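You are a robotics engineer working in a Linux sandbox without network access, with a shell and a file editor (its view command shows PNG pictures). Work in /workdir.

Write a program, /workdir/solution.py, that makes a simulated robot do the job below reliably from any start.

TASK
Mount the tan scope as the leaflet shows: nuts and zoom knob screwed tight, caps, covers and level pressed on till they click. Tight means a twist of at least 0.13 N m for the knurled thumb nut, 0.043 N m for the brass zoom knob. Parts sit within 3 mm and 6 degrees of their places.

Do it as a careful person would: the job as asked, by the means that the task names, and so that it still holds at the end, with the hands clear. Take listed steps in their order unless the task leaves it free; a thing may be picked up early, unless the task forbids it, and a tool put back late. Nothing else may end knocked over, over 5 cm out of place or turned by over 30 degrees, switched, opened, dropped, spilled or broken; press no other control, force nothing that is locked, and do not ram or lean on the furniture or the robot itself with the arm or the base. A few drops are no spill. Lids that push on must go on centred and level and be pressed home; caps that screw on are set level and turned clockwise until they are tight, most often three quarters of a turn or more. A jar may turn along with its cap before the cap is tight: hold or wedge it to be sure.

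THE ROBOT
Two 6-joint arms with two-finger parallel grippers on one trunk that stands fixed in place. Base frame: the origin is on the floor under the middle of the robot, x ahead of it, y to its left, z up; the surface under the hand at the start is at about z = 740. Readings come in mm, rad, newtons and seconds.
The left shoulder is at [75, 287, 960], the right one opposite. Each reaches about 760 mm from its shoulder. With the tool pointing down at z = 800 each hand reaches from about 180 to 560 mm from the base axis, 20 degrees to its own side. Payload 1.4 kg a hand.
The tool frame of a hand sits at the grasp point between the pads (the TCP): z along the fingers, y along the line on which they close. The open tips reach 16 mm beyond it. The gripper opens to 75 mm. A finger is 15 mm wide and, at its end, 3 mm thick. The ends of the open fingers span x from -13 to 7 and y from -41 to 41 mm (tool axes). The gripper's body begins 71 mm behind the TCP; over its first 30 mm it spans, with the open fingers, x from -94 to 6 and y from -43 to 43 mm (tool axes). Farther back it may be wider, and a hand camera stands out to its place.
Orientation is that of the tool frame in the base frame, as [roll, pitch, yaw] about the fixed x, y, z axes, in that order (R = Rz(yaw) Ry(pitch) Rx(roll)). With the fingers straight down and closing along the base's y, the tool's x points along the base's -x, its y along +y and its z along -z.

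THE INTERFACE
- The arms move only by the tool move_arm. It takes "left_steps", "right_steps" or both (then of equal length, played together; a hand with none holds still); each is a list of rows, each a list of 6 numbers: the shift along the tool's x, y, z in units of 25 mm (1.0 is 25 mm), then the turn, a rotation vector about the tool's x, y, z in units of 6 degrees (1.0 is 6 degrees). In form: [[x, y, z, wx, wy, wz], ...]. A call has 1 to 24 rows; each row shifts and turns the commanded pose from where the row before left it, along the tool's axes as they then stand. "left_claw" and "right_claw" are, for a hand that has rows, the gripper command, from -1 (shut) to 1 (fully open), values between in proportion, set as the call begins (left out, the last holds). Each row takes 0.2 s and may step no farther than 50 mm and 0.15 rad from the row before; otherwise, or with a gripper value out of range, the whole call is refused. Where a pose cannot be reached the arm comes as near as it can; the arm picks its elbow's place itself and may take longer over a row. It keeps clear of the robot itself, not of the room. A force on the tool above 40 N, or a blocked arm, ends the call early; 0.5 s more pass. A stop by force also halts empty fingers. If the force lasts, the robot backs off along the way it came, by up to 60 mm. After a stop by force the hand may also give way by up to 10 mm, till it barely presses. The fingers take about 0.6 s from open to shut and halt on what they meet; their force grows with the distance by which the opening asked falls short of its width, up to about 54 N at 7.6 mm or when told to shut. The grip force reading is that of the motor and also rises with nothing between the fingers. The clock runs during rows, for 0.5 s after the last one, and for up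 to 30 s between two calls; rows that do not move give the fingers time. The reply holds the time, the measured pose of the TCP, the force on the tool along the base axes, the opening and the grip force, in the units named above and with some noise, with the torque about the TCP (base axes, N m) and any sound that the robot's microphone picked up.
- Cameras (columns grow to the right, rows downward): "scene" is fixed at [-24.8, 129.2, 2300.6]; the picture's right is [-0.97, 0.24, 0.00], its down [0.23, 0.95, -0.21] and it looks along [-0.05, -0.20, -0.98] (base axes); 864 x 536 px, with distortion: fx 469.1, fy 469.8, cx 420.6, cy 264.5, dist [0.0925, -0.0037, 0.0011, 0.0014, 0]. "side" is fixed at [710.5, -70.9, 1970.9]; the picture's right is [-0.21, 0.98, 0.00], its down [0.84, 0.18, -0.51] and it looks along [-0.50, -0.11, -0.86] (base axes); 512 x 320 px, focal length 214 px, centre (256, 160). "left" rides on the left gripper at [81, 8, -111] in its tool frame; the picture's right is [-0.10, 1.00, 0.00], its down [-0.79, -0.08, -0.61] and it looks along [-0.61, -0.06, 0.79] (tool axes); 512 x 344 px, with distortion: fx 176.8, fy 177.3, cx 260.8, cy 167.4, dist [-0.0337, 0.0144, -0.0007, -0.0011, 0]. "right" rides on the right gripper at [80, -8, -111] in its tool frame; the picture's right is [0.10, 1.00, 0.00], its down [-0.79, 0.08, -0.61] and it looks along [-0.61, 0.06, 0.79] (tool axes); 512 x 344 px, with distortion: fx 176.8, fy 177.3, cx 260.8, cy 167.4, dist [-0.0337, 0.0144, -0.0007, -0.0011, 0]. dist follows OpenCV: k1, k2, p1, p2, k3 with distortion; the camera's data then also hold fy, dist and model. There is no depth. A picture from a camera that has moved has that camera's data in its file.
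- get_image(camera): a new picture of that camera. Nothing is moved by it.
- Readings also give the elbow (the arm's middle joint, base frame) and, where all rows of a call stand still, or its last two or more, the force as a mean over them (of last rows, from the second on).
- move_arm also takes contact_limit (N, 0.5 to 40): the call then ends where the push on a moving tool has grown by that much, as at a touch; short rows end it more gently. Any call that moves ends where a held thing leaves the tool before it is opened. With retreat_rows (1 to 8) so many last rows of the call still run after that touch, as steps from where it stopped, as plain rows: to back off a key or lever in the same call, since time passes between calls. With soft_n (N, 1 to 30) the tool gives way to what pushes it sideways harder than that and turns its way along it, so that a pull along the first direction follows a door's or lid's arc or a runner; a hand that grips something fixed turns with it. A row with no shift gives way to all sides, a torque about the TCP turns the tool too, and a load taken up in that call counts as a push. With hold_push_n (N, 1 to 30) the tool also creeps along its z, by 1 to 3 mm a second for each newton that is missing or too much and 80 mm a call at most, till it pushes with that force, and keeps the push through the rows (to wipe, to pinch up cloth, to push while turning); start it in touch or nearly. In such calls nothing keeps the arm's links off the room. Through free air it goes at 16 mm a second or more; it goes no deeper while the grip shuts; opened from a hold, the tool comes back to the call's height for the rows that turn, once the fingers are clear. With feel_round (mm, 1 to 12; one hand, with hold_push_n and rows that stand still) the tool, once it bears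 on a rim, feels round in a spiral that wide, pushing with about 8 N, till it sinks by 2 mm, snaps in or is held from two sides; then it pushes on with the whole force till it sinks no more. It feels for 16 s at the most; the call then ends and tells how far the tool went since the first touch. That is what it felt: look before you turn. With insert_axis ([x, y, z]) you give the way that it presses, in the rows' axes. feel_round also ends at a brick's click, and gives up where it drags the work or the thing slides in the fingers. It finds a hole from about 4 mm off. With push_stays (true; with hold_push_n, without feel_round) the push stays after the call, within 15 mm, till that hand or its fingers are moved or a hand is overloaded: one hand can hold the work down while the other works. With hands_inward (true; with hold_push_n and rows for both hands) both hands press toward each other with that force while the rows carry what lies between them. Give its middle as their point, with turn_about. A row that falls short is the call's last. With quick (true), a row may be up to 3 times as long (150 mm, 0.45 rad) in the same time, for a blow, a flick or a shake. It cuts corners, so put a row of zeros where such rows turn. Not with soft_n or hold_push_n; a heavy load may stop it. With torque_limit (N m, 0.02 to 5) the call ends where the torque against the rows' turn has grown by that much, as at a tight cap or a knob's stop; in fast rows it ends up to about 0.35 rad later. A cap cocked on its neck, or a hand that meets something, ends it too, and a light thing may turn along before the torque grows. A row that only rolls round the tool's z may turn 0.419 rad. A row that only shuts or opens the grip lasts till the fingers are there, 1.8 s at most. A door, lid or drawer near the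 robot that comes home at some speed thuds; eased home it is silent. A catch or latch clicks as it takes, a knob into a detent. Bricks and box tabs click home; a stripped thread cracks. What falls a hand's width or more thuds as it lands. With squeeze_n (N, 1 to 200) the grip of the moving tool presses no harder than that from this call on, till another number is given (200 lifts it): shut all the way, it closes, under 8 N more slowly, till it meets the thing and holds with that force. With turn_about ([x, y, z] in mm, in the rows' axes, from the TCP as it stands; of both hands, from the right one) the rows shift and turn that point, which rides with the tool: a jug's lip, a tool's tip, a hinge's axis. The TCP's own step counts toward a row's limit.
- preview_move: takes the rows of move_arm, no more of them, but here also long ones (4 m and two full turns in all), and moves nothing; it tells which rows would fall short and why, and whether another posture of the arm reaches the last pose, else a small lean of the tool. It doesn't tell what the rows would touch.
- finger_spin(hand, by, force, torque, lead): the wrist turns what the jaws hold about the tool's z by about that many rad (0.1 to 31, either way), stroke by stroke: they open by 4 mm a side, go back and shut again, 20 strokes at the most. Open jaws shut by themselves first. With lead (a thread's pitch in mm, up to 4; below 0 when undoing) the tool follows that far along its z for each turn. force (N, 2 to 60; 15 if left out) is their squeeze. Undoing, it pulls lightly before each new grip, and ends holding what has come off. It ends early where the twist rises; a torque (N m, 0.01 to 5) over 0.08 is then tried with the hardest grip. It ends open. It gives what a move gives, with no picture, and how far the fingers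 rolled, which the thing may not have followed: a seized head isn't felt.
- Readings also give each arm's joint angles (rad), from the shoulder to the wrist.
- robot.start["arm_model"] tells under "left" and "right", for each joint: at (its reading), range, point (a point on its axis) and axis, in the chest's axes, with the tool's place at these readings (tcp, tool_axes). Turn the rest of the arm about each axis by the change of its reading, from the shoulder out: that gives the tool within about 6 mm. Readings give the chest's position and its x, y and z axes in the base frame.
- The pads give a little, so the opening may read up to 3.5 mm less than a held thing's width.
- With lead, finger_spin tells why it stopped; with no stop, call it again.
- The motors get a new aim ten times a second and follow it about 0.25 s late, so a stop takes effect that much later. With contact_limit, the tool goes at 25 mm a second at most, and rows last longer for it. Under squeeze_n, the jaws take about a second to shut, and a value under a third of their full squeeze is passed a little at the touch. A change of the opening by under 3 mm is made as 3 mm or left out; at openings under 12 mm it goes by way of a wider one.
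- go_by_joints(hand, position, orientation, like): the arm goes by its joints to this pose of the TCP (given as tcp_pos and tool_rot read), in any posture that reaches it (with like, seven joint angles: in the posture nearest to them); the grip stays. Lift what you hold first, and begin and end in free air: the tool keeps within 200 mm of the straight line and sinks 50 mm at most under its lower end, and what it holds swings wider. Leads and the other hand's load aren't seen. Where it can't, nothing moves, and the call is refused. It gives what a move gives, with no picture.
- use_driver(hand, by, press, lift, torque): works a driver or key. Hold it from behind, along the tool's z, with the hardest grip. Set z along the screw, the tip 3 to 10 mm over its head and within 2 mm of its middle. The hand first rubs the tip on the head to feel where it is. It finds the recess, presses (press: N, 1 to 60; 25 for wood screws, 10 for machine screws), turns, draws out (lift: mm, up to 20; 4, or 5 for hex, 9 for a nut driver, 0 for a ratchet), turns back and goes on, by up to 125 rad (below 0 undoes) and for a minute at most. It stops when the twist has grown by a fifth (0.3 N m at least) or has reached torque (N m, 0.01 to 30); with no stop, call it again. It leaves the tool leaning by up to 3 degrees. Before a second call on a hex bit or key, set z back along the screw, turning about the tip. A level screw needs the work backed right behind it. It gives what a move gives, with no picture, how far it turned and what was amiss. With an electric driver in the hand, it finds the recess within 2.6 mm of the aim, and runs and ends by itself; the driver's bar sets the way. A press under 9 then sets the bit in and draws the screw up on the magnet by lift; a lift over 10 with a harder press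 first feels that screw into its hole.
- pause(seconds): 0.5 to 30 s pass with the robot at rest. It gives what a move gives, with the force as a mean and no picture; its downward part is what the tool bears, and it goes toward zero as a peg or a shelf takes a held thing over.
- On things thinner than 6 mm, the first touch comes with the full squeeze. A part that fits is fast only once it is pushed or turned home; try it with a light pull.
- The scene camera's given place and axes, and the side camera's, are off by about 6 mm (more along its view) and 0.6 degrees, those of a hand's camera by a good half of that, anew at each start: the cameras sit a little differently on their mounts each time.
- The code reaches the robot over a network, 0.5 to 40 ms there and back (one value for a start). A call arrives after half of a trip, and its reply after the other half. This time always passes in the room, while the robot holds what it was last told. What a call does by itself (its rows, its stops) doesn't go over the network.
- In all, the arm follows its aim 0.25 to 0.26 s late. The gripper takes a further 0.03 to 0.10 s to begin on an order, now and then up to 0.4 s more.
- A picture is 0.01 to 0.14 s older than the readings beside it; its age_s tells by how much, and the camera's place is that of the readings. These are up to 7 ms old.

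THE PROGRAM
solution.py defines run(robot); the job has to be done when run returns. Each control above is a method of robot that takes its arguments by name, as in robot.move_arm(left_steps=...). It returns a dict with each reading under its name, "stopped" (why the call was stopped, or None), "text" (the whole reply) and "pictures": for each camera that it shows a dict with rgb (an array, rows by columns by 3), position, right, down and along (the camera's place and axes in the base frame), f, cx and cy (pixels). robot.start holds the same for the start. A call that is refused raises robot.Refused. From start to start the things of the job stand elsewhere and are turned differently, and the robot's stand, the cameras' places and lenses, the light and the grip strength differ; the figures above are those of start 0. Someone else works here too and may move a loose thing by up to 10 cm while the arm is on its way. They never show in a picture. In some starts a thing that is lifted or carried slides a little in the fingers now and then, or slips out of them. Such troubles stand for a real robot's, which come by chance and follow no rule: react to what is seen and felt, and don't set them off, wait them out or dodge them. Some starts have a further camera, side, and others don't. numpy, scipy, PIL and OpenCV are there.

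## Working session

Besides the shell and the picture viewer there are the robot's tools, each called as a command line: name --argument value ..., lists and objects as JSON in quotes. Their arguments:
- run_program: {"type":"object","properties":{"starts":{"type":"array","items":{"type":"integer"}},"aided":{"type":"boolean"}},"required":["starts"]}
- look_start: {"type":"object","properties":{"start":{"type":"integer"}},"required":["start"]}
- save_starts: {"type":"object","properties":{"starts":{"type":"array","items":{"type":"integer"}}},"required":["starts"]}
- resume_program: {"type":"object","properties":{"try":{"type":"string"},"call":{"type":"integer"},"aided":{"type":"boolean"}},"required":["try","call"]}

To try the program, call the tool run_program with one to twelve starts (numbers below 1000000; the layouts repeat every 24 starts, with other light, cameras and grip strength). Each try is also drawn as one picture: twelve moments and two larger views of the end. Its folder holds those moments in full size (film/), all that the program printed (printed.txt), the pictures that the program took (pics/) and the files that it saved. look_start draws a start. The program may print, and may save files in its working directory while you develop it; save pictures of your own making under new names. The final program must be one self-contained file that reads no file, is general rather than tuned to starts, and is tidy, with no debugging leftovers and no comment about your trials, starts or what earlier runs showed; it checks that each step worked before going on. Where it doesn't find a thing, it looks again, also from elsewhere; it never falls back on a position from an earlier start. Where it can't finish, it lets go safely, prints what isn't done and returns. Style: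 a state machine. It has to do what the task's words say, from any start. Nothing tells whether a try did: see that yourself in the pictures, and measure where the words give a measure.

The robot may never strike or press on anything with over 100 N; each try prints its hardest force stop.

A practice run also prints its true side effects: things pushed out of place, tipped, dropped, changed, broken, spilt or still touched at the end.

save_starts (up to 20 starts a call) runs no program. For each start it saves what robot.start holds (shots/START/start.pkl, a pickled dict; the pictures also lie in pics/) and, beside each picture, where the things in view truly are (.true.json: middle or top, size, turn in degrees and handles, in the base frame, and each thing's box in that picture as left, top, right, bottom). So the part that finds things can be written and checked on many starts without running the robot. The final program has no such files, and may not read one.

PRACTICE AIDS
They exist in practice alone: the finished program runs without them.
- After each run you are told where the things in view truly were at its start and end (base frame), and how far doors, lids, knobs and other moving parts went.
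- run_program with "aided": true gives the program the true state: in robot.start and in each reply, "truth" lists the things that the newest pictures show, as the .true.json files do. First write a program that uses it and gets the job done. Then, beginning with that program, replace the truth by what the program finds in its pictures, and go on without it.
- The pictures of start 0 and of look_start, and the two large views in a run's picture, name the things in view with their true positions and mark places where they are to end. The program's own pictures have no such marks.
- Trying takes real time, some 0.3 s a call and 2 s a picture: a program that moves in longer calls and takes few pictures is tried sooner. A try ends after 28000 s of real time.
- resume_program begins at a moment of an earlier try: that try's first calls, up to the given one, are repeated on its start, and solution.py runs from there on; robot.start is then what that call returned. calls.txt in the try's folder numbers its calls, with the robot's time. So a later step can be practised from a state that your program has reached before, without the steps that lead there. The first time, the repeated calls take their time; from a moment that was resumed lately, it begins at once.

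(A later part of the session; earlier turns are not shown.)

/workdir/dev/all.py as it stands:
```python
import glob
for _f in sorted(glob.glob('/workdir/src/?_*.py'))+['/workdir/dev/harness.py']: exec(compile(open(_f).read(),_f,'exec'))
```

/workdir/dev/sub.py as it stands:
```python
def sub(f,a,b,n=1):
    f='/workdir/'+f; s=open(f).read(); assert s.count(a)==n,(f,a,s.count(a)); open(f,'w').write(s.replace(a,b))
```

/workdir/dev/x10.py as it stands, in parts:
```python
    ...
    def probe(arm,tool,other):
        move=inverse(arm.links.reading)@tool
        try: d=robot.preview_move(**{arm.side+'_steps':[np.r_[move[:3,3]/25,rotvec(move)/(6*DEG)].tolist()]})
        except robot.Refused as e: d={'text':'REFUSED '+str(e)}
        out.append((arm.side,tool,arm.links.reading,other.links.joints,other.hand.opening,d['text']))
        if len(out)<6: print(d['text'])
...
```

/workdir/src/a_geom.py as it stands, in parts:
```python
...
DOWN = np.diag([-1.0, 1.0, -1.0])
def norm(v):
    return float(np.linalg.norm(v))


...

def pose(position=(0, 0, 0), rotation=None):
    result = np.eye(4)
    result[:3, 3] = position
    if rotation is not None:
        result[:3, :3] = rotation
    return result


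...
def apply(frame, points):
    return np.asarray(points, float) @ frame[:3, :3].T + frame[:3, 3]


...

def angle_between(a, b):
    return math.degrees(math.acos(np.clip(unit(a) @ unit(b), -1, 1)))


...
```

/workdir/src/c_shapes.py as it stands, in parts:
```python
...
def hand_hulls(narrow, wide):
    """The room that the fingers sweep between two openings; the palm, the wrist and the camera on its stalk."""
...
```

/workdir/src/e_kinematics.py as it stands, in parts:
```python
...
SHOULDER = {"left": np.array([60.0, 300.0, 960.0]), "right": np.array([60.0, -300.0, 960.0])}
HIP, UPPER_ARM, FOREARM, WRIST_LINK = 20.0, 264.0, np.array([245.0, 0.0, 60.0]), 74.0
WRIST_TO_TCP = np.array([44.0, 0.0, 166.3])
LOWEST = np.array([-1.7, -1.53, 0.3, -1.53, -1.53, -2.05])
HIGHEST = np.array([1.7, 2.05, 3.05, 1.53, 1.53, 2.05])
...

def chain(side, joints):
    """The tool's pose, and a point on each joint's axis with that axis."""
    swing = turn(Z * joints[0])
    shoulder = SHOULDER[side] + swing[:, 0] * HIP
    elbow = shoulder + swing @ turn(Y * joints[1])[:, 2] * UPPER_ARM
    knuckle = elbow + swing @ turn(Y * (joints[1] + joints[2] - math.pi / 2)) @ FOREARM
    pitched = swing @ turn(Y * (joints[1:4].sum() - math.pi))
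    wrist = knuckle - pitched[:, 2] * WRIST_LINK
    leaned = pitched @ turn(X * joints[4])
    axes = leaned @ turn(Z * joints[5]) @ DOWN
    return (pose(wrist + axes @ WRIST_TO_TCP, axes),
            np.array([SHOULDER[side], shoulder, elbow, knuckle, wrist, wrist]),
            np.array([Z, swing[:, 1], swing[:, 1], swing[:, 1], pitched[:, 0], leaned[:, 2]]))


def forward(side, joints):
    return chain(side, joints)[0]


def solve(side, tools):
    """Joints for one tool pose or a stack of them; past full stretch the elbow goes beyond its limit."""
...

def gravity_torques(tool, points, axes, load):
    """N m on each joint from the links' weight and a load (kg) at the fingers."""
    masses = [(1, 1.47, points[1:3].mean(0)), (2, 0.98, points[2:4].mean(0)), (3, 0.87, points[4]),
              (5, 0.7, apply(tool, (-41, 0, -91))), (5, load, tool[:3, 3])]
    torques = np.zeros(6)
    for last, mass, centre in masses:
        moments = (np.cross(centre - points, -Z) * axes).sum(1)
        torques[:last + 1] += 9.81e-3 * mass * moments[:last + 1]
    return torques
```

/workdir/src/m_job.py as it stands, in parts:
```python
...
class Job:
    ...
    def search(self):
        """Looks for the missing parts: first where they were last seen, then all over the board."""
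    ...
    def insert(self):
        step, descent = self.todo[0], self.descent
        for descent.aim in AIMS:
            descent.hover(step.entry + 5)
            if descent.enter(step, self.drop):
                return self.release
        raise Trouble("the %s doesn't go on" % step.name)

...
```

```bash
cd /workdir; export OMP_NUM_THREADS=1; for p in $(pgrep -f "loadavg"); do kill $p 2>/dev/null; done; sleep 1; ps aux | grep -c "sleep 20"; cat > dev/t15.py <<'E'
exec(open('/workdir/dev/all.py').read())
import re
from scipy.optimize import differential_evolution as de
D=[d for s in (0,1) for d in pickle.load(open(f'/workdir/runs/025_start{s}/probe.pkl','rb')) if 'joint' not in d[5] and 'other arm' not in d[5]]
bad=np.array(['body' in d[5] for d in D]); T=np.array([d[1] for d in D])
short=np.array([float(re.search(r'short by ([0-9.]+) mm',d[5]).group(1)) if b else 0 for d,b in zip(D,bad)])
J=solve('right',T); CH=[chain('right',j) for j in J]
H=hand_hulls(75,75)
groups={'fingers':np.vstack([h.corners for h in H[:6]]),'palm':H[6].corners,'wristbox':H[7].corners,'camera':H[8].corners}
P={k:np.array([apply(t,c) for t in T]) for k,c in groups.items()}
P['wrist']=np.array([c[1][4:5] for c in CH]); P['knuckle']=np.array([c[1][3:4] for c in CH]); P['elbow']=np.array([c[1][2:3] for c in CH])
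def boxd(p,X0,Y0,Z0,Z1):
    g=np.stack([p[...,0]-X0,np.abs(p[...,1])-Y0,np.maximum(Z0-p[...,2],p[...,2]-Z1)],-1)
    return (np.linalg.norm(np.maximum(g,0),axis=-1)+np.minimum(g.max(-1),0)).min(-1)
keys=['palm','wristbox','camera','wrist','knuckle']
def dist(v): return np.min([boxd(P[k],*v[:4])-m for k,m in zip(keys,v[4:])],0)
def loss(v):
    d=dist(v); return np.logaddexp(0,np.where(bad,d,-d)/4).sum()
r=de(loss,[(40,200),(100,400),(600,950),(880,1100)]+[(-60,80)]*5,seed=0,maxiter=120,popsize=12,tol=1e-3)
print(r.x,r.fun); d=dist(r.x)
print('bad with d>0',np.sort(d[bad&(d>0)]).round()); print('ok with d<0',np.sort(d[~bad&(d<0)]).round())
print('which',np.bincount(np.argmin([boxd(P[k],*r.x[:4])-m for k,m in zip(keys,r.x[4:])],0)[bad]))
for i in np.flatnonzero(bad&(d>8))[:25]: print(d[i].round(),short[i],T[i][:3,3].round(),T[i][:3,2],T[i][:3,0],'wrist',P['wrist'][i][0].round(),'cam',P['camera'][i].mean(0).round())
E
python3 dev/t15.py
```

```text
2
[160.54 400.   655.54 922.48  -7.89 -50.96 -41.5   30.1  -39.58] 536.3807452149097
bad with d>0 [ 0.  0.  1.  2.  2.  3.  3.  3.  4.  4.  4.  5.  6.  6.  6.  6.  7.  8.  9.  9. 10. 10. 10. 10. 11. 12. 13. 13. 13. 14. 14. 14. 14. 14. 14. 18. 19. 23. 23. 24. 24. 24. 26. 30. 32. 33. 34. 35. 36.
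 39. 43. 45. 45. 50. 50. 52. 52. 58. 63. 67. 68. 75.]
ok with d<0 [-36. -35. -30. -24. -24. -19. -19. -18. -18. -18. -18. -17. -16. -16. -15. -15. -14. -13. -13. -13. -13. -12. -12. -12. -12. -11. -10. -10. -10.  -9.  -8.  -8.  -8.  -7.  -7.  -6.  -6.  -5.  -5.
  -5.  -4.  -4.  -4.  -4.  -4.  -3.  -3.  -3.  -3.  -3.  -3.  -3.  -2.  -1.  -1.  -1.  -1.  -0.  -0.]
which [171   2  68  17]
58.0 10.0 [ 184. -291.  952.] [ 0.29 -0.35 -0.89] [-0.76 -0.65  0.01] wrist [ 170. -204. 1100.] cam [  81. -306. 1061.]
30.0 30.0 [ 196. -267.  880.] [-0.02  0.16 -0.99] [-0.94 -0.35 -0.04] wrist [ 240. -278. 1045.] cam [ 114. -318.  995.]
50.0 34.0 [ 235. -323.  966.] [ 0.8  -0.07 -0.6 ] [-0.45  0.61 -0.66] wrist [ 122. -338. 1095.] cam [  98. -260.  979.]
14.0 60.0 [ 263. -266.  777.] [ 0.42 -0.49 -0.76] [-0.53  0.54 -0.65] wrist [ 216. -209.  932.] cam [ 164. -158.  811.]
50.0 24.0 [ 226. -275.  914.] [ 0.33  0.17 -0.93] [-0.93  0.19 -0.3 ] wrist [ 212. -312. 1082.] cam [ 102. -278. 1000.]
45.0 33.0 [ 188. -270.  932.] [ 0.63 -0.25 -0.74] [-0.74  0.08 -0.66] wrist [ 115. -233. 1084.] cam [  45. -233.  961.]
10.0 39.0 [ 180. -330.  859.] [ 0.07 -0.28 -0.96] [-0.87  0.45 -0.2 ] wrist [ 206. -302. 1027.] cam [  92. -255.  956.]
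19.0 43.0 [ 290. -153.  775.] [ 0.58 -0.36 -0.73] [-0.6   0.41 -0.69] wrist [ 219. -111.  926.] cam [165. -72. 801.]
68.0 24.0 [ 214. -256.  954.] [ 0.52  0.2  -0.83] [-0.85  0.15 -0.5 ] wrist [ 164. -296. 1114.] cam [  74. -267. 1009.]
14.0 49.0 [ 179. -276.  905.] [-0.04  0.34 -0.94] [0.67 0.71 0.23] wrist [ 156. -363. 1051.] cam [ 244. -253. 1039.]
45.0 21.0 [ 193. -272.  946.] [-0.08  0.5  -0.86] [0.59 0.72 0.37] wrist [ 181. -388. 1073.] cam [ 256. -268. 1083.]
36.0 10.0 [ 259. -230.  891.] [ 0.44  0.47 -0.77] [-0.9   0.18 -0.41] wrist [ 225. -316. 1037.] cam [ 125. -271.  947.]
52.0 40.0 [ 216. -310.  946.] [ 0.7  -0.16 -0.69] [-0.59  0.41 -0.69] wrist [ 126. -301. 1092.] cam [  78. -253.  967.]
43.0 12.0 [ 181. -323.  905.] [-0.13 -0.19 -0.97] [ 0.33 -0.93  0.14] wrist [ 189. -250. 1060.] cam [ 227. -384. 1035.]
33.0 9.0 [ 315. -227.  782.] [ 0.59 -0.4  -0.7 ] [-0.8  -0.2  -0.56] wrist [ 252. -152.  924.] cam [ 172. -197.  816.]
24.0 10.0 [304.  45. 830.] [ 0.74  0.21 -0.64] [-0.5  -0.46 -0.74] wrist [202.  30. 968.] cam [169. -21. 841.]
75.0 21.0 [ 184. -160.  940.] [ 0.31  0.48 -0.82] [-0.65 -0.52 -0.55] wrist [ 161. -216. 1101.] cam [  87. -264.  990.]
34.0 6.0 [174.  35. 780.] [-0.57  0.17 -0.8 ] [-0.8  -0.34  0.5 ] wrist [304.  22. 892.] cam [171. -16. 922.]
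26.0 15.0 [ 182. -108.  800.] [-0.55  0.14 -0.82] [-0.71 -0.6   0.37] wrist [ 304. -106.  921.] cam [ 184. -179.  933.]
14.0 43.0 [ 296. -201.  786.] [ 0.63  0.18 -0.75] [-0.77  0.16 -0.61] wrist [ 225. -238.  938.] cam [ 150. -209.  822.]
13.0 37.0 [ 232. -256.  852.] [ 0.32  0.47 -0.82] [-0.95  0.14 -0.29] wrist [ 219. -340. 1001.] cam [ 107. -300.  924.]
8.0 14.0 [191.  50. 872.] [-0.03  0.12 -0.99] [ 0.56 -0.82 -0.12] wrist [ 172.   65. 1042.] cam [245. -39. 981.]
12.0 18.0 [186. -29. 827.] [-0.48 -0.05 -0.88] [-0.58  0.76  0.27] wrist [291. -54. 961.] cam [191.  46. 957.]
14.0 35.0 [ 225. -275.  926.] [ 0.55 -0.3  -0.78] [-0.69 -0.69 -0.22] wrist [ 163. -195. 1064.] cam [  96. -301.  999.]
63.0 54.0 [ 187. -212.  978.] [ 0.76  0.3  -0.58] [-0.27 -0.66 -0.7 ] wrist [  73. -233. 1105.] cam [  72. -309.  986.]
```

```bash
cd /workdir; export OMP_NUM_THREADS=1; cat > dev/t15.py <<'E'
exec(open('/workdir/dev/all.py').read())
import re
from scipy.optimize import differential_evolution as de, minimize
D=[d for s in (0,1) for d in pickle.load(open(f'/workdir/runs/025_start{s}/probe.pkl','rb')) if 'joint' not in d[5] and 'other arm' not in d[5]]
bad=np.array(['body' in d[5] for d in D]); T=np.array([d[1] for d in D])
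short=np.array([float(re.search(r'short by ([0-9.]+) mm',d[5]).group(1)) if b else 0 for d,b in zip(D,bad)])
J=solve('right',T); CH=np.array([chain('right',j)[1] for j in J])
def at(p): return T[:,:3,:3]@np.array(p,float)+T[:,:3,3]
def boxd(p,X0,Y0,Z0,Z1):
    g=np.stack([p[...,0]-X0,np.abs(p[...,1])-Y0,np.maximum(Z0-p[...,2],p[...,2]-Z1)],-1)
    return (np.linalg.norm(np.maximum(g,0),axis=-1)+np.minimum(g.max(-1),0))
def segd(p,a,b):
    t=np.clip(((p-a)*(b-a)).sum(-1)/((b-a)**2).sum(-1),0,1); return np.linalg.norm(p-a-t[...,None]*(b-a),axis=-1)
def parts(v):
    X0,Y0,Z0,Z1,rs,ru,cx,cz,rc,py,pz,rp,rw,rk,rf=v
    sp=[(at((cx,0,cz)),rc),(at((-44,py,pz)),rp),(at((-44,-py,pz)),rp),(CH[:,4],rw),(CH[:,3],rk),(at((-15,35,-10)),rf),(at((-15,-35,-10)),rf),(at((-44,0,-120)),rw)]
    sh=CH[:,0]
    return np.array([[boxd(p,X0,Y0,Z0,Z1)-r,segd(p,sh-(0,0,80),sh)-rs-r,segd(p,CH[:,1],CH[:,2])-ru-r] for p,r in sp])
def dist(v): return parts(v).min((0,1))
def loss(v):
    d=dist(v); return np.logaddexp(0,np.where(bad,d,-d)/4).sum()
r=de(loss,[(40,200),(100,400),(600,950),(880,1100),(20,90),(20,90),(60,110),(-140,-100),(20,70),(0,50),(-110,-60),(30,70),(40,40.1),(20,70),(0,40)],seed=0,maxiter=200,popsize=10,tol=1e-3)
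print(r.x.round(),r.fun); d=dist(r.x)
print('bad with d>0',np.sort(d[bad&(d>0)]).round()); print('ok with d<0',np.sort(d[~bad&(d<0)]).round())
p=parts(r.x); print(np.bincount(p.reshape(-1,len(T)).argmin(0)[bad],minlength=24).reshape(8,3))
for i in np.flatnonzero(bad&(d>8))[:12]: print(d[i].round(),short[i],T[i][:3,3].round(),T[i][:3,2],T[i][:3,0],'wrist',CH[i,4].round(),'cam',at((88,0,-121))[i].round())
E
python3 dev/t15.py
```

```text
[ 166.  378.  766.  880.   38.   54.   63. -138.   20.   12.  -92.   52.   40.   23.   15.] 98.27706354919363
bad with d>0 [ 0.  1.  1.  1.  1.  1.  1.  1.  1.  1.  2.  2.  2.  3.  3.  8.  8.  8. 10.]
ok with d<0 [-18. -14. -14.  -9.  -8.  -7.  -7.  -5.  -5.  -5.  -4.  -4.  -4.  -4.  -4.  -3.  -3.  -2.  -2.  -2.  -2.  -1.  -1.  -1.  -1.  -1.  -0.]
[[62  0 23]
 [63  0  7]
 [20  0  6]
 [ 6  0  4]
 [ 0  0  0]
 [39  0  0]
 [26  0  0]
 [ 2  0  0]]
10.0 7.0 [204. -34. 807.] [ 0.07 -0.08 -0.99] [-0.76  0.64 -0.1 ] wrist [225. -49. 977.] cam [129.  32. 918.]
8.0 5.0 [ 190. -324.  862.] [-0.15 -0.05 -0.99] [-0.88 -0.44  0.16] wrist [ 254. -296. 1019.] cam [ 131. -357.  995.]
8.0 5.0 [179. 179. 790.] [-0.27  0.38 -0.89] [-0.95 -0.28  0.17] wrist [265. 129. 930.] cam [128. 110. 913.]
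```

```bash
cd /workdir; export OMP_NUM_THREADS=1; cat > dev/t16.py <<'E'
exec(open('/workdir/dev/all.py').read())
from scipy.optimize import differential_evolution as de, minimize
D=[d for s in (2,3) for d in pickle.load(open(f'/workdir/runs/025_start{s}/probe.pkl','rb')) if 'joint' not in d[5] and 'body' not in d[5]]
bad=np.array(['other arm' in d[5] for d in D]); T=np.array([d[1] for d in D])
J=solve('right',T); CH=np.array([chain('right',j)[1] for j in J])
T2=np.array([chain('left',d[3])[0] for d in D]); CH2=np.array([chain('left',d[3])[1] for d in D])
def sp(T,CH,v):
    cx,cz,rc,py,pz,rp,rw,rk,rf,ra,px,fx=v
    at=lambda p:T[:,:3,:3]@np.array(p,float)+T[:,:3,3]
    s=[(at((cx,0,cz)),rc),(at((px,py,pz)),rp),(at((px,-py,pz)),rp),(CH[:,4],rw),(CH[:,3],rk),(at((fx,38,-15)),rf),(at((fx,-38,-15)),rf),(at((20,0,-125)),rc)]+[(CH[:,2]*k+CH[:,3]*(1-k),ra) for k in (.25,.5,.75,1)]
    return np.stack([p for p,r in s],1),np.array([r for p,r in s])
def dist(v):
    a,r=sp(T,CH,v); b,_=sp(T2,CH2,v)
    return (np.linalg.norm(a[:,:,None]-b[:,None],axis=-1)-r[:,None]-r).min((1,2))
def loss(v):
    d=dist(v); return np.logaddexp(0,np.where(bad,d/4,-d/10)).sum()
r=de(loss,[(50,110),(-145,-100),(15,60),(0,50),(-110,-50),(30,70),(20,70),(20,70),(0,40),(20,60),(-60,-30),(-40,0)],seed=0,maxiter=100,popsize=8,tol=1e-3)
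print(r.x.round(),r.fun); d=dist(r.x)
print('bad with d>0',np.sort(d[bad&(d>0)]).round()); print('ok with d<0',np.sort(d[~bad&(d<0)]).round())
for v in ([70,-132,28,15,-88,54,42,40,20,40,-44,-15],[70,-132,30,15,-88,56,45,45,24,45,-44,-15]):
    d=dist(v); print('bad with d>0',np.sort(d[bad&(d>0)]).round()); print('ok with d<0',np.sort(d[~bad&(d<0)]).round())
E
python3 dev/t16.py; cat dev/fake.py
```

```text
[  50. -100.   15.   45. -102.   30.   70.   70.    3.   59.  -32.  -36.] 167.36925413162052
bad with d>0 [ 0.  0.  0.  1.  2.  4.  6.  7.  8.  9.  9. 10. 11. 13. 14. 15. 15. 20. 21. 24. 47.]
ok with d<0 [-31. -27. -25. -23. -23. -22. -20. -17. -15. -15. -13. -13. -13. -12. -12. -11. -11. -11. -11. -10. -10. -10. -10.  -9.  -8.  -8.  -7.  -7.  -7.  -6.  -6.  -5.  -5.  -4.  -4.  -3.  -3.  -3.  -3.
  -3.  -2.  -2.  -2.  -1.  -1.  -1.  -1.  -0.  -0.  -0.  -0.]
bad with d>0 [ 0.  1.  2.  3.  3.  3.  4.  6.  8. 10. 12. 12. 12. 14. 14. 14. 15. 15. 16. 16. 17. 17. 21. 21. 21. 23. 25. 26. 27. 28. 28. 29. 29. 30. 35. 35. 37. 43. 43.]
ok with d<0 [-70. -67. -59. -59. -58. -55. -54. -49. -45. -45. -44. -43. -42. -41. -40. -39. -39. -39. -39. -38. -38. -37. -36. -35. -35. -35. -34. -34. -32. -31. -29. -29. -29. -29. -28. -28. -28. -26. -26.
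 -26. -25. -25. -24. -24. -24. -22. -21. -21. -21. -20. -20. -20. -18. -18. -18. -18. -18. -18. -17. -16. -16. -15. -15. -14. -14. -14. -14. -14. -13. -13. -13. -13. -12. -12. -11. -11. -10.  -9.
  -8.  -8.  -8.  -8.  -7.  -7.  -7.  -7.  -7.  -6.  -6.  -5.  -5.  -5.  -5.  -4.  -4.  -4.  -3.  -3.  -2.  -2.  -2.  -1.  -0.  -0.  -0.  -0.  -0.]
bad with d>0 [ 1.  3.  6.  7.  7.  8.  8.  9.  9. 10. 10. 10. 10. 12. 14. 14. 16. 18. 19. 21. 21. 21. 22. 23. 24. 24. 29. 31. 31. 38. 39.]
ok with d<0 [-74. -71. -63. -63. -62. -59. -58. -53. -49. -49. -48. -47. -46. -46. -45. -44. -43. -43. -43. -43. -42. -41. -41. -41. -40. -39. -38. -38. -36. -35. -35. -35. -34. -34. -33. -33. -32. -32. -31.
 -30. -30. -29. -28. -28. -28. -28. -26. -26. -26. -25. -25. -25. -24. -24. -24. -24. -24. -23. -22. -22. -22. -21. -20. -20. -20. -19. -18. -18. -18. -18. -17. -17. -17. -17. -17. -16. -15. -15.
 -14. -14. -13. -13. -13. -12. -12. -12. -11. -11. -11. -11. -11. -10. -10. -10.  -9.  -9.  -9.  -9.  -8.  -8.  -8.  -8.  -6.  -6.  -6.  -6.  -5.  -4.  -4.  -4.  -4.  -4.  -3.  -3.  -3.  -2.  -2.
  -1.  -1.  -1.  -1.  -1.]
# crude kinematic stand-in, only to exercise code paths:  python3 dev/fake.py START
import sys
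exec(open('/workdir/dev/all.py').read())
exec(compile(open('/workdir/dev/wrap.py').read(),'wrap','exec'))
ST=int(sys.argv[1]); d=f'/tmp/fake_start{ST}'; os.system(f'rm -rf {d}; mkdir {d}'); os.chdir(d)
RGB=np.array([l[0] for l in LOOKS.values()],float)
class Fake:
    class Refused(Exception): pass
    def __init__(s):
        s.start=pickle.load(open(f'/workdir/shots/{ST}/start.pkl','rb')); s.w=World(s); seed(s.w,alltruth(ST)); s.t=0
        s.cmd={a.side:a.command.copy() for a in s.w.arms}; s.turn={}
        for a in s.w.arms: s.start['pictures'][a.side]=s.shoot(a)
    def shoot(s,a):
        d=dict(s.start['pictures'][a.side]); P=Picture(d); T=a.links.reading@a.mount
        flat=P.flat(np.moveaxis(np.mgrid[:P.height,:P.width][::-1],0,-1)).reshape(-1,2)
        dep,own,mat,nor=cast(s.w.scene(a),flat); im=RGB[mat]*(1.05-.2*np.abs(nor[:,:1])*(mat>2)[:,None])
        d.update(rgb=np.uint8(np.clip(cv2.GaussianBlur(im.reshape(P.height,P.width,3),(0,0),.6)+np.random.randn(P.height,P.width,3)*2,0,255)),position=T[:3,3],right=T[:3,0],down=T[:3,1],along=T[:3,2]); return d
    def get_image(s,camera): return {'stopped':None,'text':'','pictures':{camera:s.shoot(s.w.arms[camera=='right'])}}
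    def move_arm(s,**k):
        side='left' if 'left_steps' in k else 'right'; a=s.w.arms[side=='right']; j=CTX['job']; text=''; stopped=None
        rows=k[side+'_steps']; assert 1<=len(rows)<=24
        if side+'_claw' in k:
            o=(k[side+'_claw']+1)*WIDEST/2; near=min(s.w.parts,key=lambda p:norm(apply(p.pose,p.mesh.centre)-a.tool[:3,3]))
            if o<1:
                step=j.todo[0]
                if step in j.mounted: o=step.thread.width-.7; s.gr=near
                else: o=j.move.grip.width-.7; near.hand_to(a.hand); a.held=near
            elif a.held:
                p=a.held; a.held=None; p.hand_to(s.w.board)
                if j.todo[0].falls and j.descent.host is not j.world.board: p.local=shifted(p.local,-Z*j.drop)
            a.hand.opening=o
        for r in rows:
            r=np.array(r); q=3 if k.get('quick') else 1; assert norm(r[:3])*25<=50*q and norm(r[3:])*6*DEG<=.15*q,r
            s.cmd[side]=s.cmd[side]@pose(r[:3]*25,turn(r[3:]*6*DEG)); s.t+=.2
            if 'torque_limit' in k:
                s.turn[s.gr]=s.turn.get(s.gr,0)+r[5]*6
                if s.turn[s.gr]>6*360: stopped='torque'; break
        R=s.cmd[side].copy(); D=j.descent
        if a.held and D and D.arm.side==side:
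            h=D.height+(R[:3,3]-D.arm.links.reading[:3,3])@(D.host.pose[:3,:3]@D.axes[:,2]); st=j.todo[0]; lo=st.drops[0] if st.thread and D.host is not j.world.board else 0
            if norm(R[:3,3]-D.arm.links.reading[:3,3])<40:
                if h<lo or D.twist>40 and h>lo+1: R=shifted(R,(lo-h)*(D.host.pose[:3,:3]@D.axes[:,2]))
                if h<-7 and st.snaps: text='heard: snap'
        J=solve(side,R@inverse(a.links.residue))
        if room_in_joints(J)<-.02: log('OUT OF RANGE',J)
        a.links.follow(J,R); sg_=1 if side=='right' else -1; s.t+=.5
        out={'stopped':stopped,'text':text,'time_s':s.t,side+'_tcp_pos':R[:3,3],side+'_tool_rot':Rotation.from_matrix(R[:3,:3]).as_euler('xyz'),side+'_gripper_width':a.hand.opening,side+'_gripper_force':0,side+'_contact_force':[0,0,0],
             side+'_joint angles':[sg_*J[0],J[1],0,J[2],J[3],math.pi/2-sg_*J[4],-sg_*J[5]]}
        return out
run(Fake())
```

```bash
cd /workdir; python3 - <<'E'
import sys; sys.path.insert(0,'dev')
from sub import sub
sub('src/a_geom.py','''def pose(position=(0, 0, 0), rotation=None):
    result = np.eye(4)
    result[:3, 3] = position
    if rotation is not None:
        result[:3, :3] = rotation
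    return result
''','''def spun(axis, angles):
    """Rotation matrices about an axis, for one angle or a stack of them."""
    cross = np.array([(0, -axis[2], axis[1]), (axis[2], 0, -axis[0]), (-axis[1], axis[0], 0)])
    angles = np.asarray(angles)[..., None, None]
    return np.eye(3) + np.sin(angles) * cross + (1 - np.cos(angles)) * (cross @ cross)


def pose(position=(0, 0, 0), rotation=np.eye(3)):
    result = np.zeros(np.shape(position)[:-1] + (4, 4))
    result[..., :3, :3], result[..., :3, 3], result[..., 3, 3] = rotation, position, 1
    return result
''')
sub('src/a_geom.py','''def angle_between(a, b):''','''def gap_to_line(points, start, end):
    """The distances of points from the straight stretch between two others; all may be stacks."""
    along = np.clip(((points - start) * (end - start)).sum(-1) / ((end - start) ** 2).sum(-1), 0, 1)
    return np.linalg.norm(points - start - along[..., None] * (end - start), axis=-1)


def angle_between(a, b):''')
s=open('src/e_kinematics.py').read()
a=s.index('def chain('); b=s.index('def forward(')
s=s[:a]+'''def chain(side, joints):
    """The tool's pose, and a point on each joint's axis with that axis; the joints may be a stack."""
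    angles = np.moveaxis(joints, -1, 0)
    swing = spun(Z, angles[0])
    shoulder = SHOULDER[side] + swing[..., 0] * HIP
    elbow = shoulder + (swing @ spun(Y, angles[1]))[..., 2] * UPPER_ARM
    knuckle = elbow + swing @ spun(Y, angles[1] + angles[2] - math.pi / 2) @ FOREARM
    pitched = swing @ spun(Y, angles[1:4].sum(0) - math.pi)
    wrist = knuckle - pitched[..., 2] * WRIST_LINK
    leaned = pitched @ spun(X, angles[4])
    axes = leaned @ spun(Z, angles[5]) @ DOWN
    return (pose(wrist + axes @ WRIST_TO_TCP, axes),
            np.stack([shoulder - swing[..., 0] * HIP, shoulder, elbow, knuckle, wrist, wrist], -2),
            np.stack([swing[..., 2]] + [swing[..., 1]] * 3 + [pitched[..., 0], leaned[..., 2]], -2))


'''+s[b:]
s=s.replace('''def gravity_torques(''','''class Balls:
    """An arm as a cluster of balls, at one set of joint angles or a stack of them."""

    HAND_RADII, LINK_RADII = np.array([18, 18, 52, 52, 42, 28]), np.array([54, 54, 54, 50, 45, 45, 45])

    def __init__(self, side, joints, opening):
        tool, points, _ = chain(side, joints)
        hand = np.array([(-15, opening / 2, -10, 1), (-15, -opening / 2, -10, 1), (-44, 14, -92, 1), (-44, -14, -92, 1),
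                         (-44, 0, -166, 1), (72, 0, -132, 1)])
        self.hand = hand @ tool[..., :3, :].swapaxes(-1, -2)
        self.shoulder, self.elbow, knuckle = (points[..., k:k + 1, :] for k in (1, 2, 3))
        self.links = np.concatenate([self.shoulder + (self.elbow - self.shoulder) * k / 4 for k in (1, 2, 3, 4)]
                                    + [self.elbow + (knuckle - self.elbow) * k / 3 for k in (1, 2, 3)], -2)

    def room_at_trunk(self):
        """How far the hand is from the chest and from its own upper arm."""
        beyond = self.hand[..., ::2] - CHEST_CORNER
        chest = np.linalg.norm(np.maximum(beyond, 0), axis=-1) + np.minimum(beyond.max(-1), 0)
        upper_arm = gap_to_line(self.hand, self.shoulder, self.elbow) - self.LINK_RADII[0]
        return (np.minimum(chest, upper_arm) - self.HAND_RADII).min(-1)

    def room_beside(self, other):
        mine, theirs = (np.concatenate([balls.hand, balls.links], -2) for balls in (self, other))
        radii = np.r_[self.HAND_RADII, self.LINK_RADII]
        return (np.linalg.norm(mine[..., None, :] - theirs, axis=-1) - radii[:, None] - radii).min((-1, -2))


def gravity_torques(''')
s=s.replace('''LOWEST =''','''CHEST_CORNER = np.array([166.0, 880.0])  # x of its front and z of its top
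LOWEST =''',1)
open('src/e_kinematics.py','w').write(s)
E
cat > /tmp/a.py <<'E'
exec(open('/workdir/dev/all.py').read())
D=[d for s in (0,1) for d in pickle.load(open(f'/workdir/runs/025_start{s}/probe.pkl','rb')) if 'joint' not in d[5] and 'other arm' not in d[5]]
bad=np.array(['body' in d[5] for d in D]); T=np.array([d[1] for d in D]); J=solve('right',T)
print(np.abs(forward('right',J)-T).max())
d=Balls('right',J,75).room_at_trunk()
print('bad with d>0',np.sort(d[bad&(d>0)]).round()); print('ok with d<0',np.sort(d[~bad&(d<0)]).round())
D=[d for s in (2,3) for d in pickle.load(open(f'/workdir/runs/025_start{s}/probe.pkl','rb')) if 'joint' not in d[5] and 'body' not in d[5]]
bad=np.array(['other arm' in d[5] for d in D]); d=np.array([Balls('right',solve('right',x[1]),75).room_beside(Balls('left',x[3],75)) for x in D])
for lo in range(-60,80,10): m=(d>=lo)&(d<lo+10); print(lo,m.sum(),bad[m].sum())
E
python3 /tmp/a.py
```

```text
3.410605131648481e-13
bad with d>0 [0. 1. 4. 5. 6. 6.]
ok with d<0 [-21. -20. -20. -20. -19. -18. -17. -16. -16. -15. -14. -13. -13. -11. -11. -11. -10. -10. -10. -10. -10. -10. -10. -10.  -8.  -8.  -8.  -7.  -7.  -7.  -7.  -7.  -7.  -6.  -6.  -6.  -6.  -6.  -5.
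  -5.  -5.  -5.  -5.  -5.  -4.  -4.  -4.  -4.  -3.  -3.  -3.  -2.  -2.  -2.  -2.  -2.  -2.  -1.  -1.  -1.  -1.  -1.  -1.  -0.  -0.  -0.  -0.  -0.  -0.]
-60 29 25
-50 46 42
-40 47 35
-30 53 36
-20 56 35
-10 56 21
0 41 12
10 49 11
20 58 9
30 52 5
40 50 3
50 40 0
60 39 0
70 32 0
```

```bash
cd /workdir; ps aux | grep -v grep | grep -E "mon|sleep|python" | head; wc -l src/*.py dev/*.py dev/*.sh; ls runs | tail -8
```

```text
root      5055  0.1  0.0      0     0 ?        I    12:26   0:03 [kdamond.0]
agent     5839  0.0  0.0   7696  3324 ?        S    13:02   0:00 sleep 20
   102 src/a_geom.py
   229 src/b_mesh.py
   158 src/c_shapes.py
   330 src/d_vision.py
   105 src/e_kinematics.py
   165 src/f_belief.py
   165 src/g_arm.py
   200 src/h_world.py
   215 src/i_search.py
   267 src/j_plan.py
    84 src/k_kit.py
   192 src/l_skills.py
   333 src/m_job.py
     2 dev/all.py
   130 dev/ba.py
     6 dev/c1.py
     2 dev/cfg.py
    21 dev/colours.py
    24 dev/e1.py
    48 dev/e2.py
    20 dev/e3.py
    28 dev/e4.py
    29 dev/errm.py
    50 dev/fake.py
    13 dev/fitall.py
    48 dev/fitfinger.py
    96 dev/harness.py
    67 dev/lib0.py
    16 dev/mont.py
     7 dev/ov.py
    30 dev/ovv.py
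    76 dev/pm.py
    22 dev/show.py
     2 dev/sub.py
    16 dev/t1.py
    12 dev/t10.py
     8 dev/t11.py
    14 dev/t12.py
    22 dev/t13.py
     9 dev/t14.py
    26 dev/t15.py
    21 dev/t16.py
    12 dev/t2.py
     8 dev/t3.py
    14 dev/t4.py
     8 dev/t5.py
    16 dev/t6.py
    19 dev/t7.py
    24 dev/t8.py
    10 dev/t9.py
     8 dev/tr.py
   102 dev/wrap.py
    19 dev/x1.py
    28 dev/x10.py
    22 dev/x2.py
    13 dev/x3.py
    20 dev/x4.py
    13 dev/x5.py
    18 dev/x6.py
     9 dev/x7.py
    17 dev/x8.py
    24 dev/x9.py
   133 dev/xlib.py
    10 dev/zoom.py
     3 dev/lg.sh
     3 dev/mk.sh
  3963 total
023_start2
023_start7
023_start8
024_start1
025_start0
025_start1
025_start2
025_start3
```

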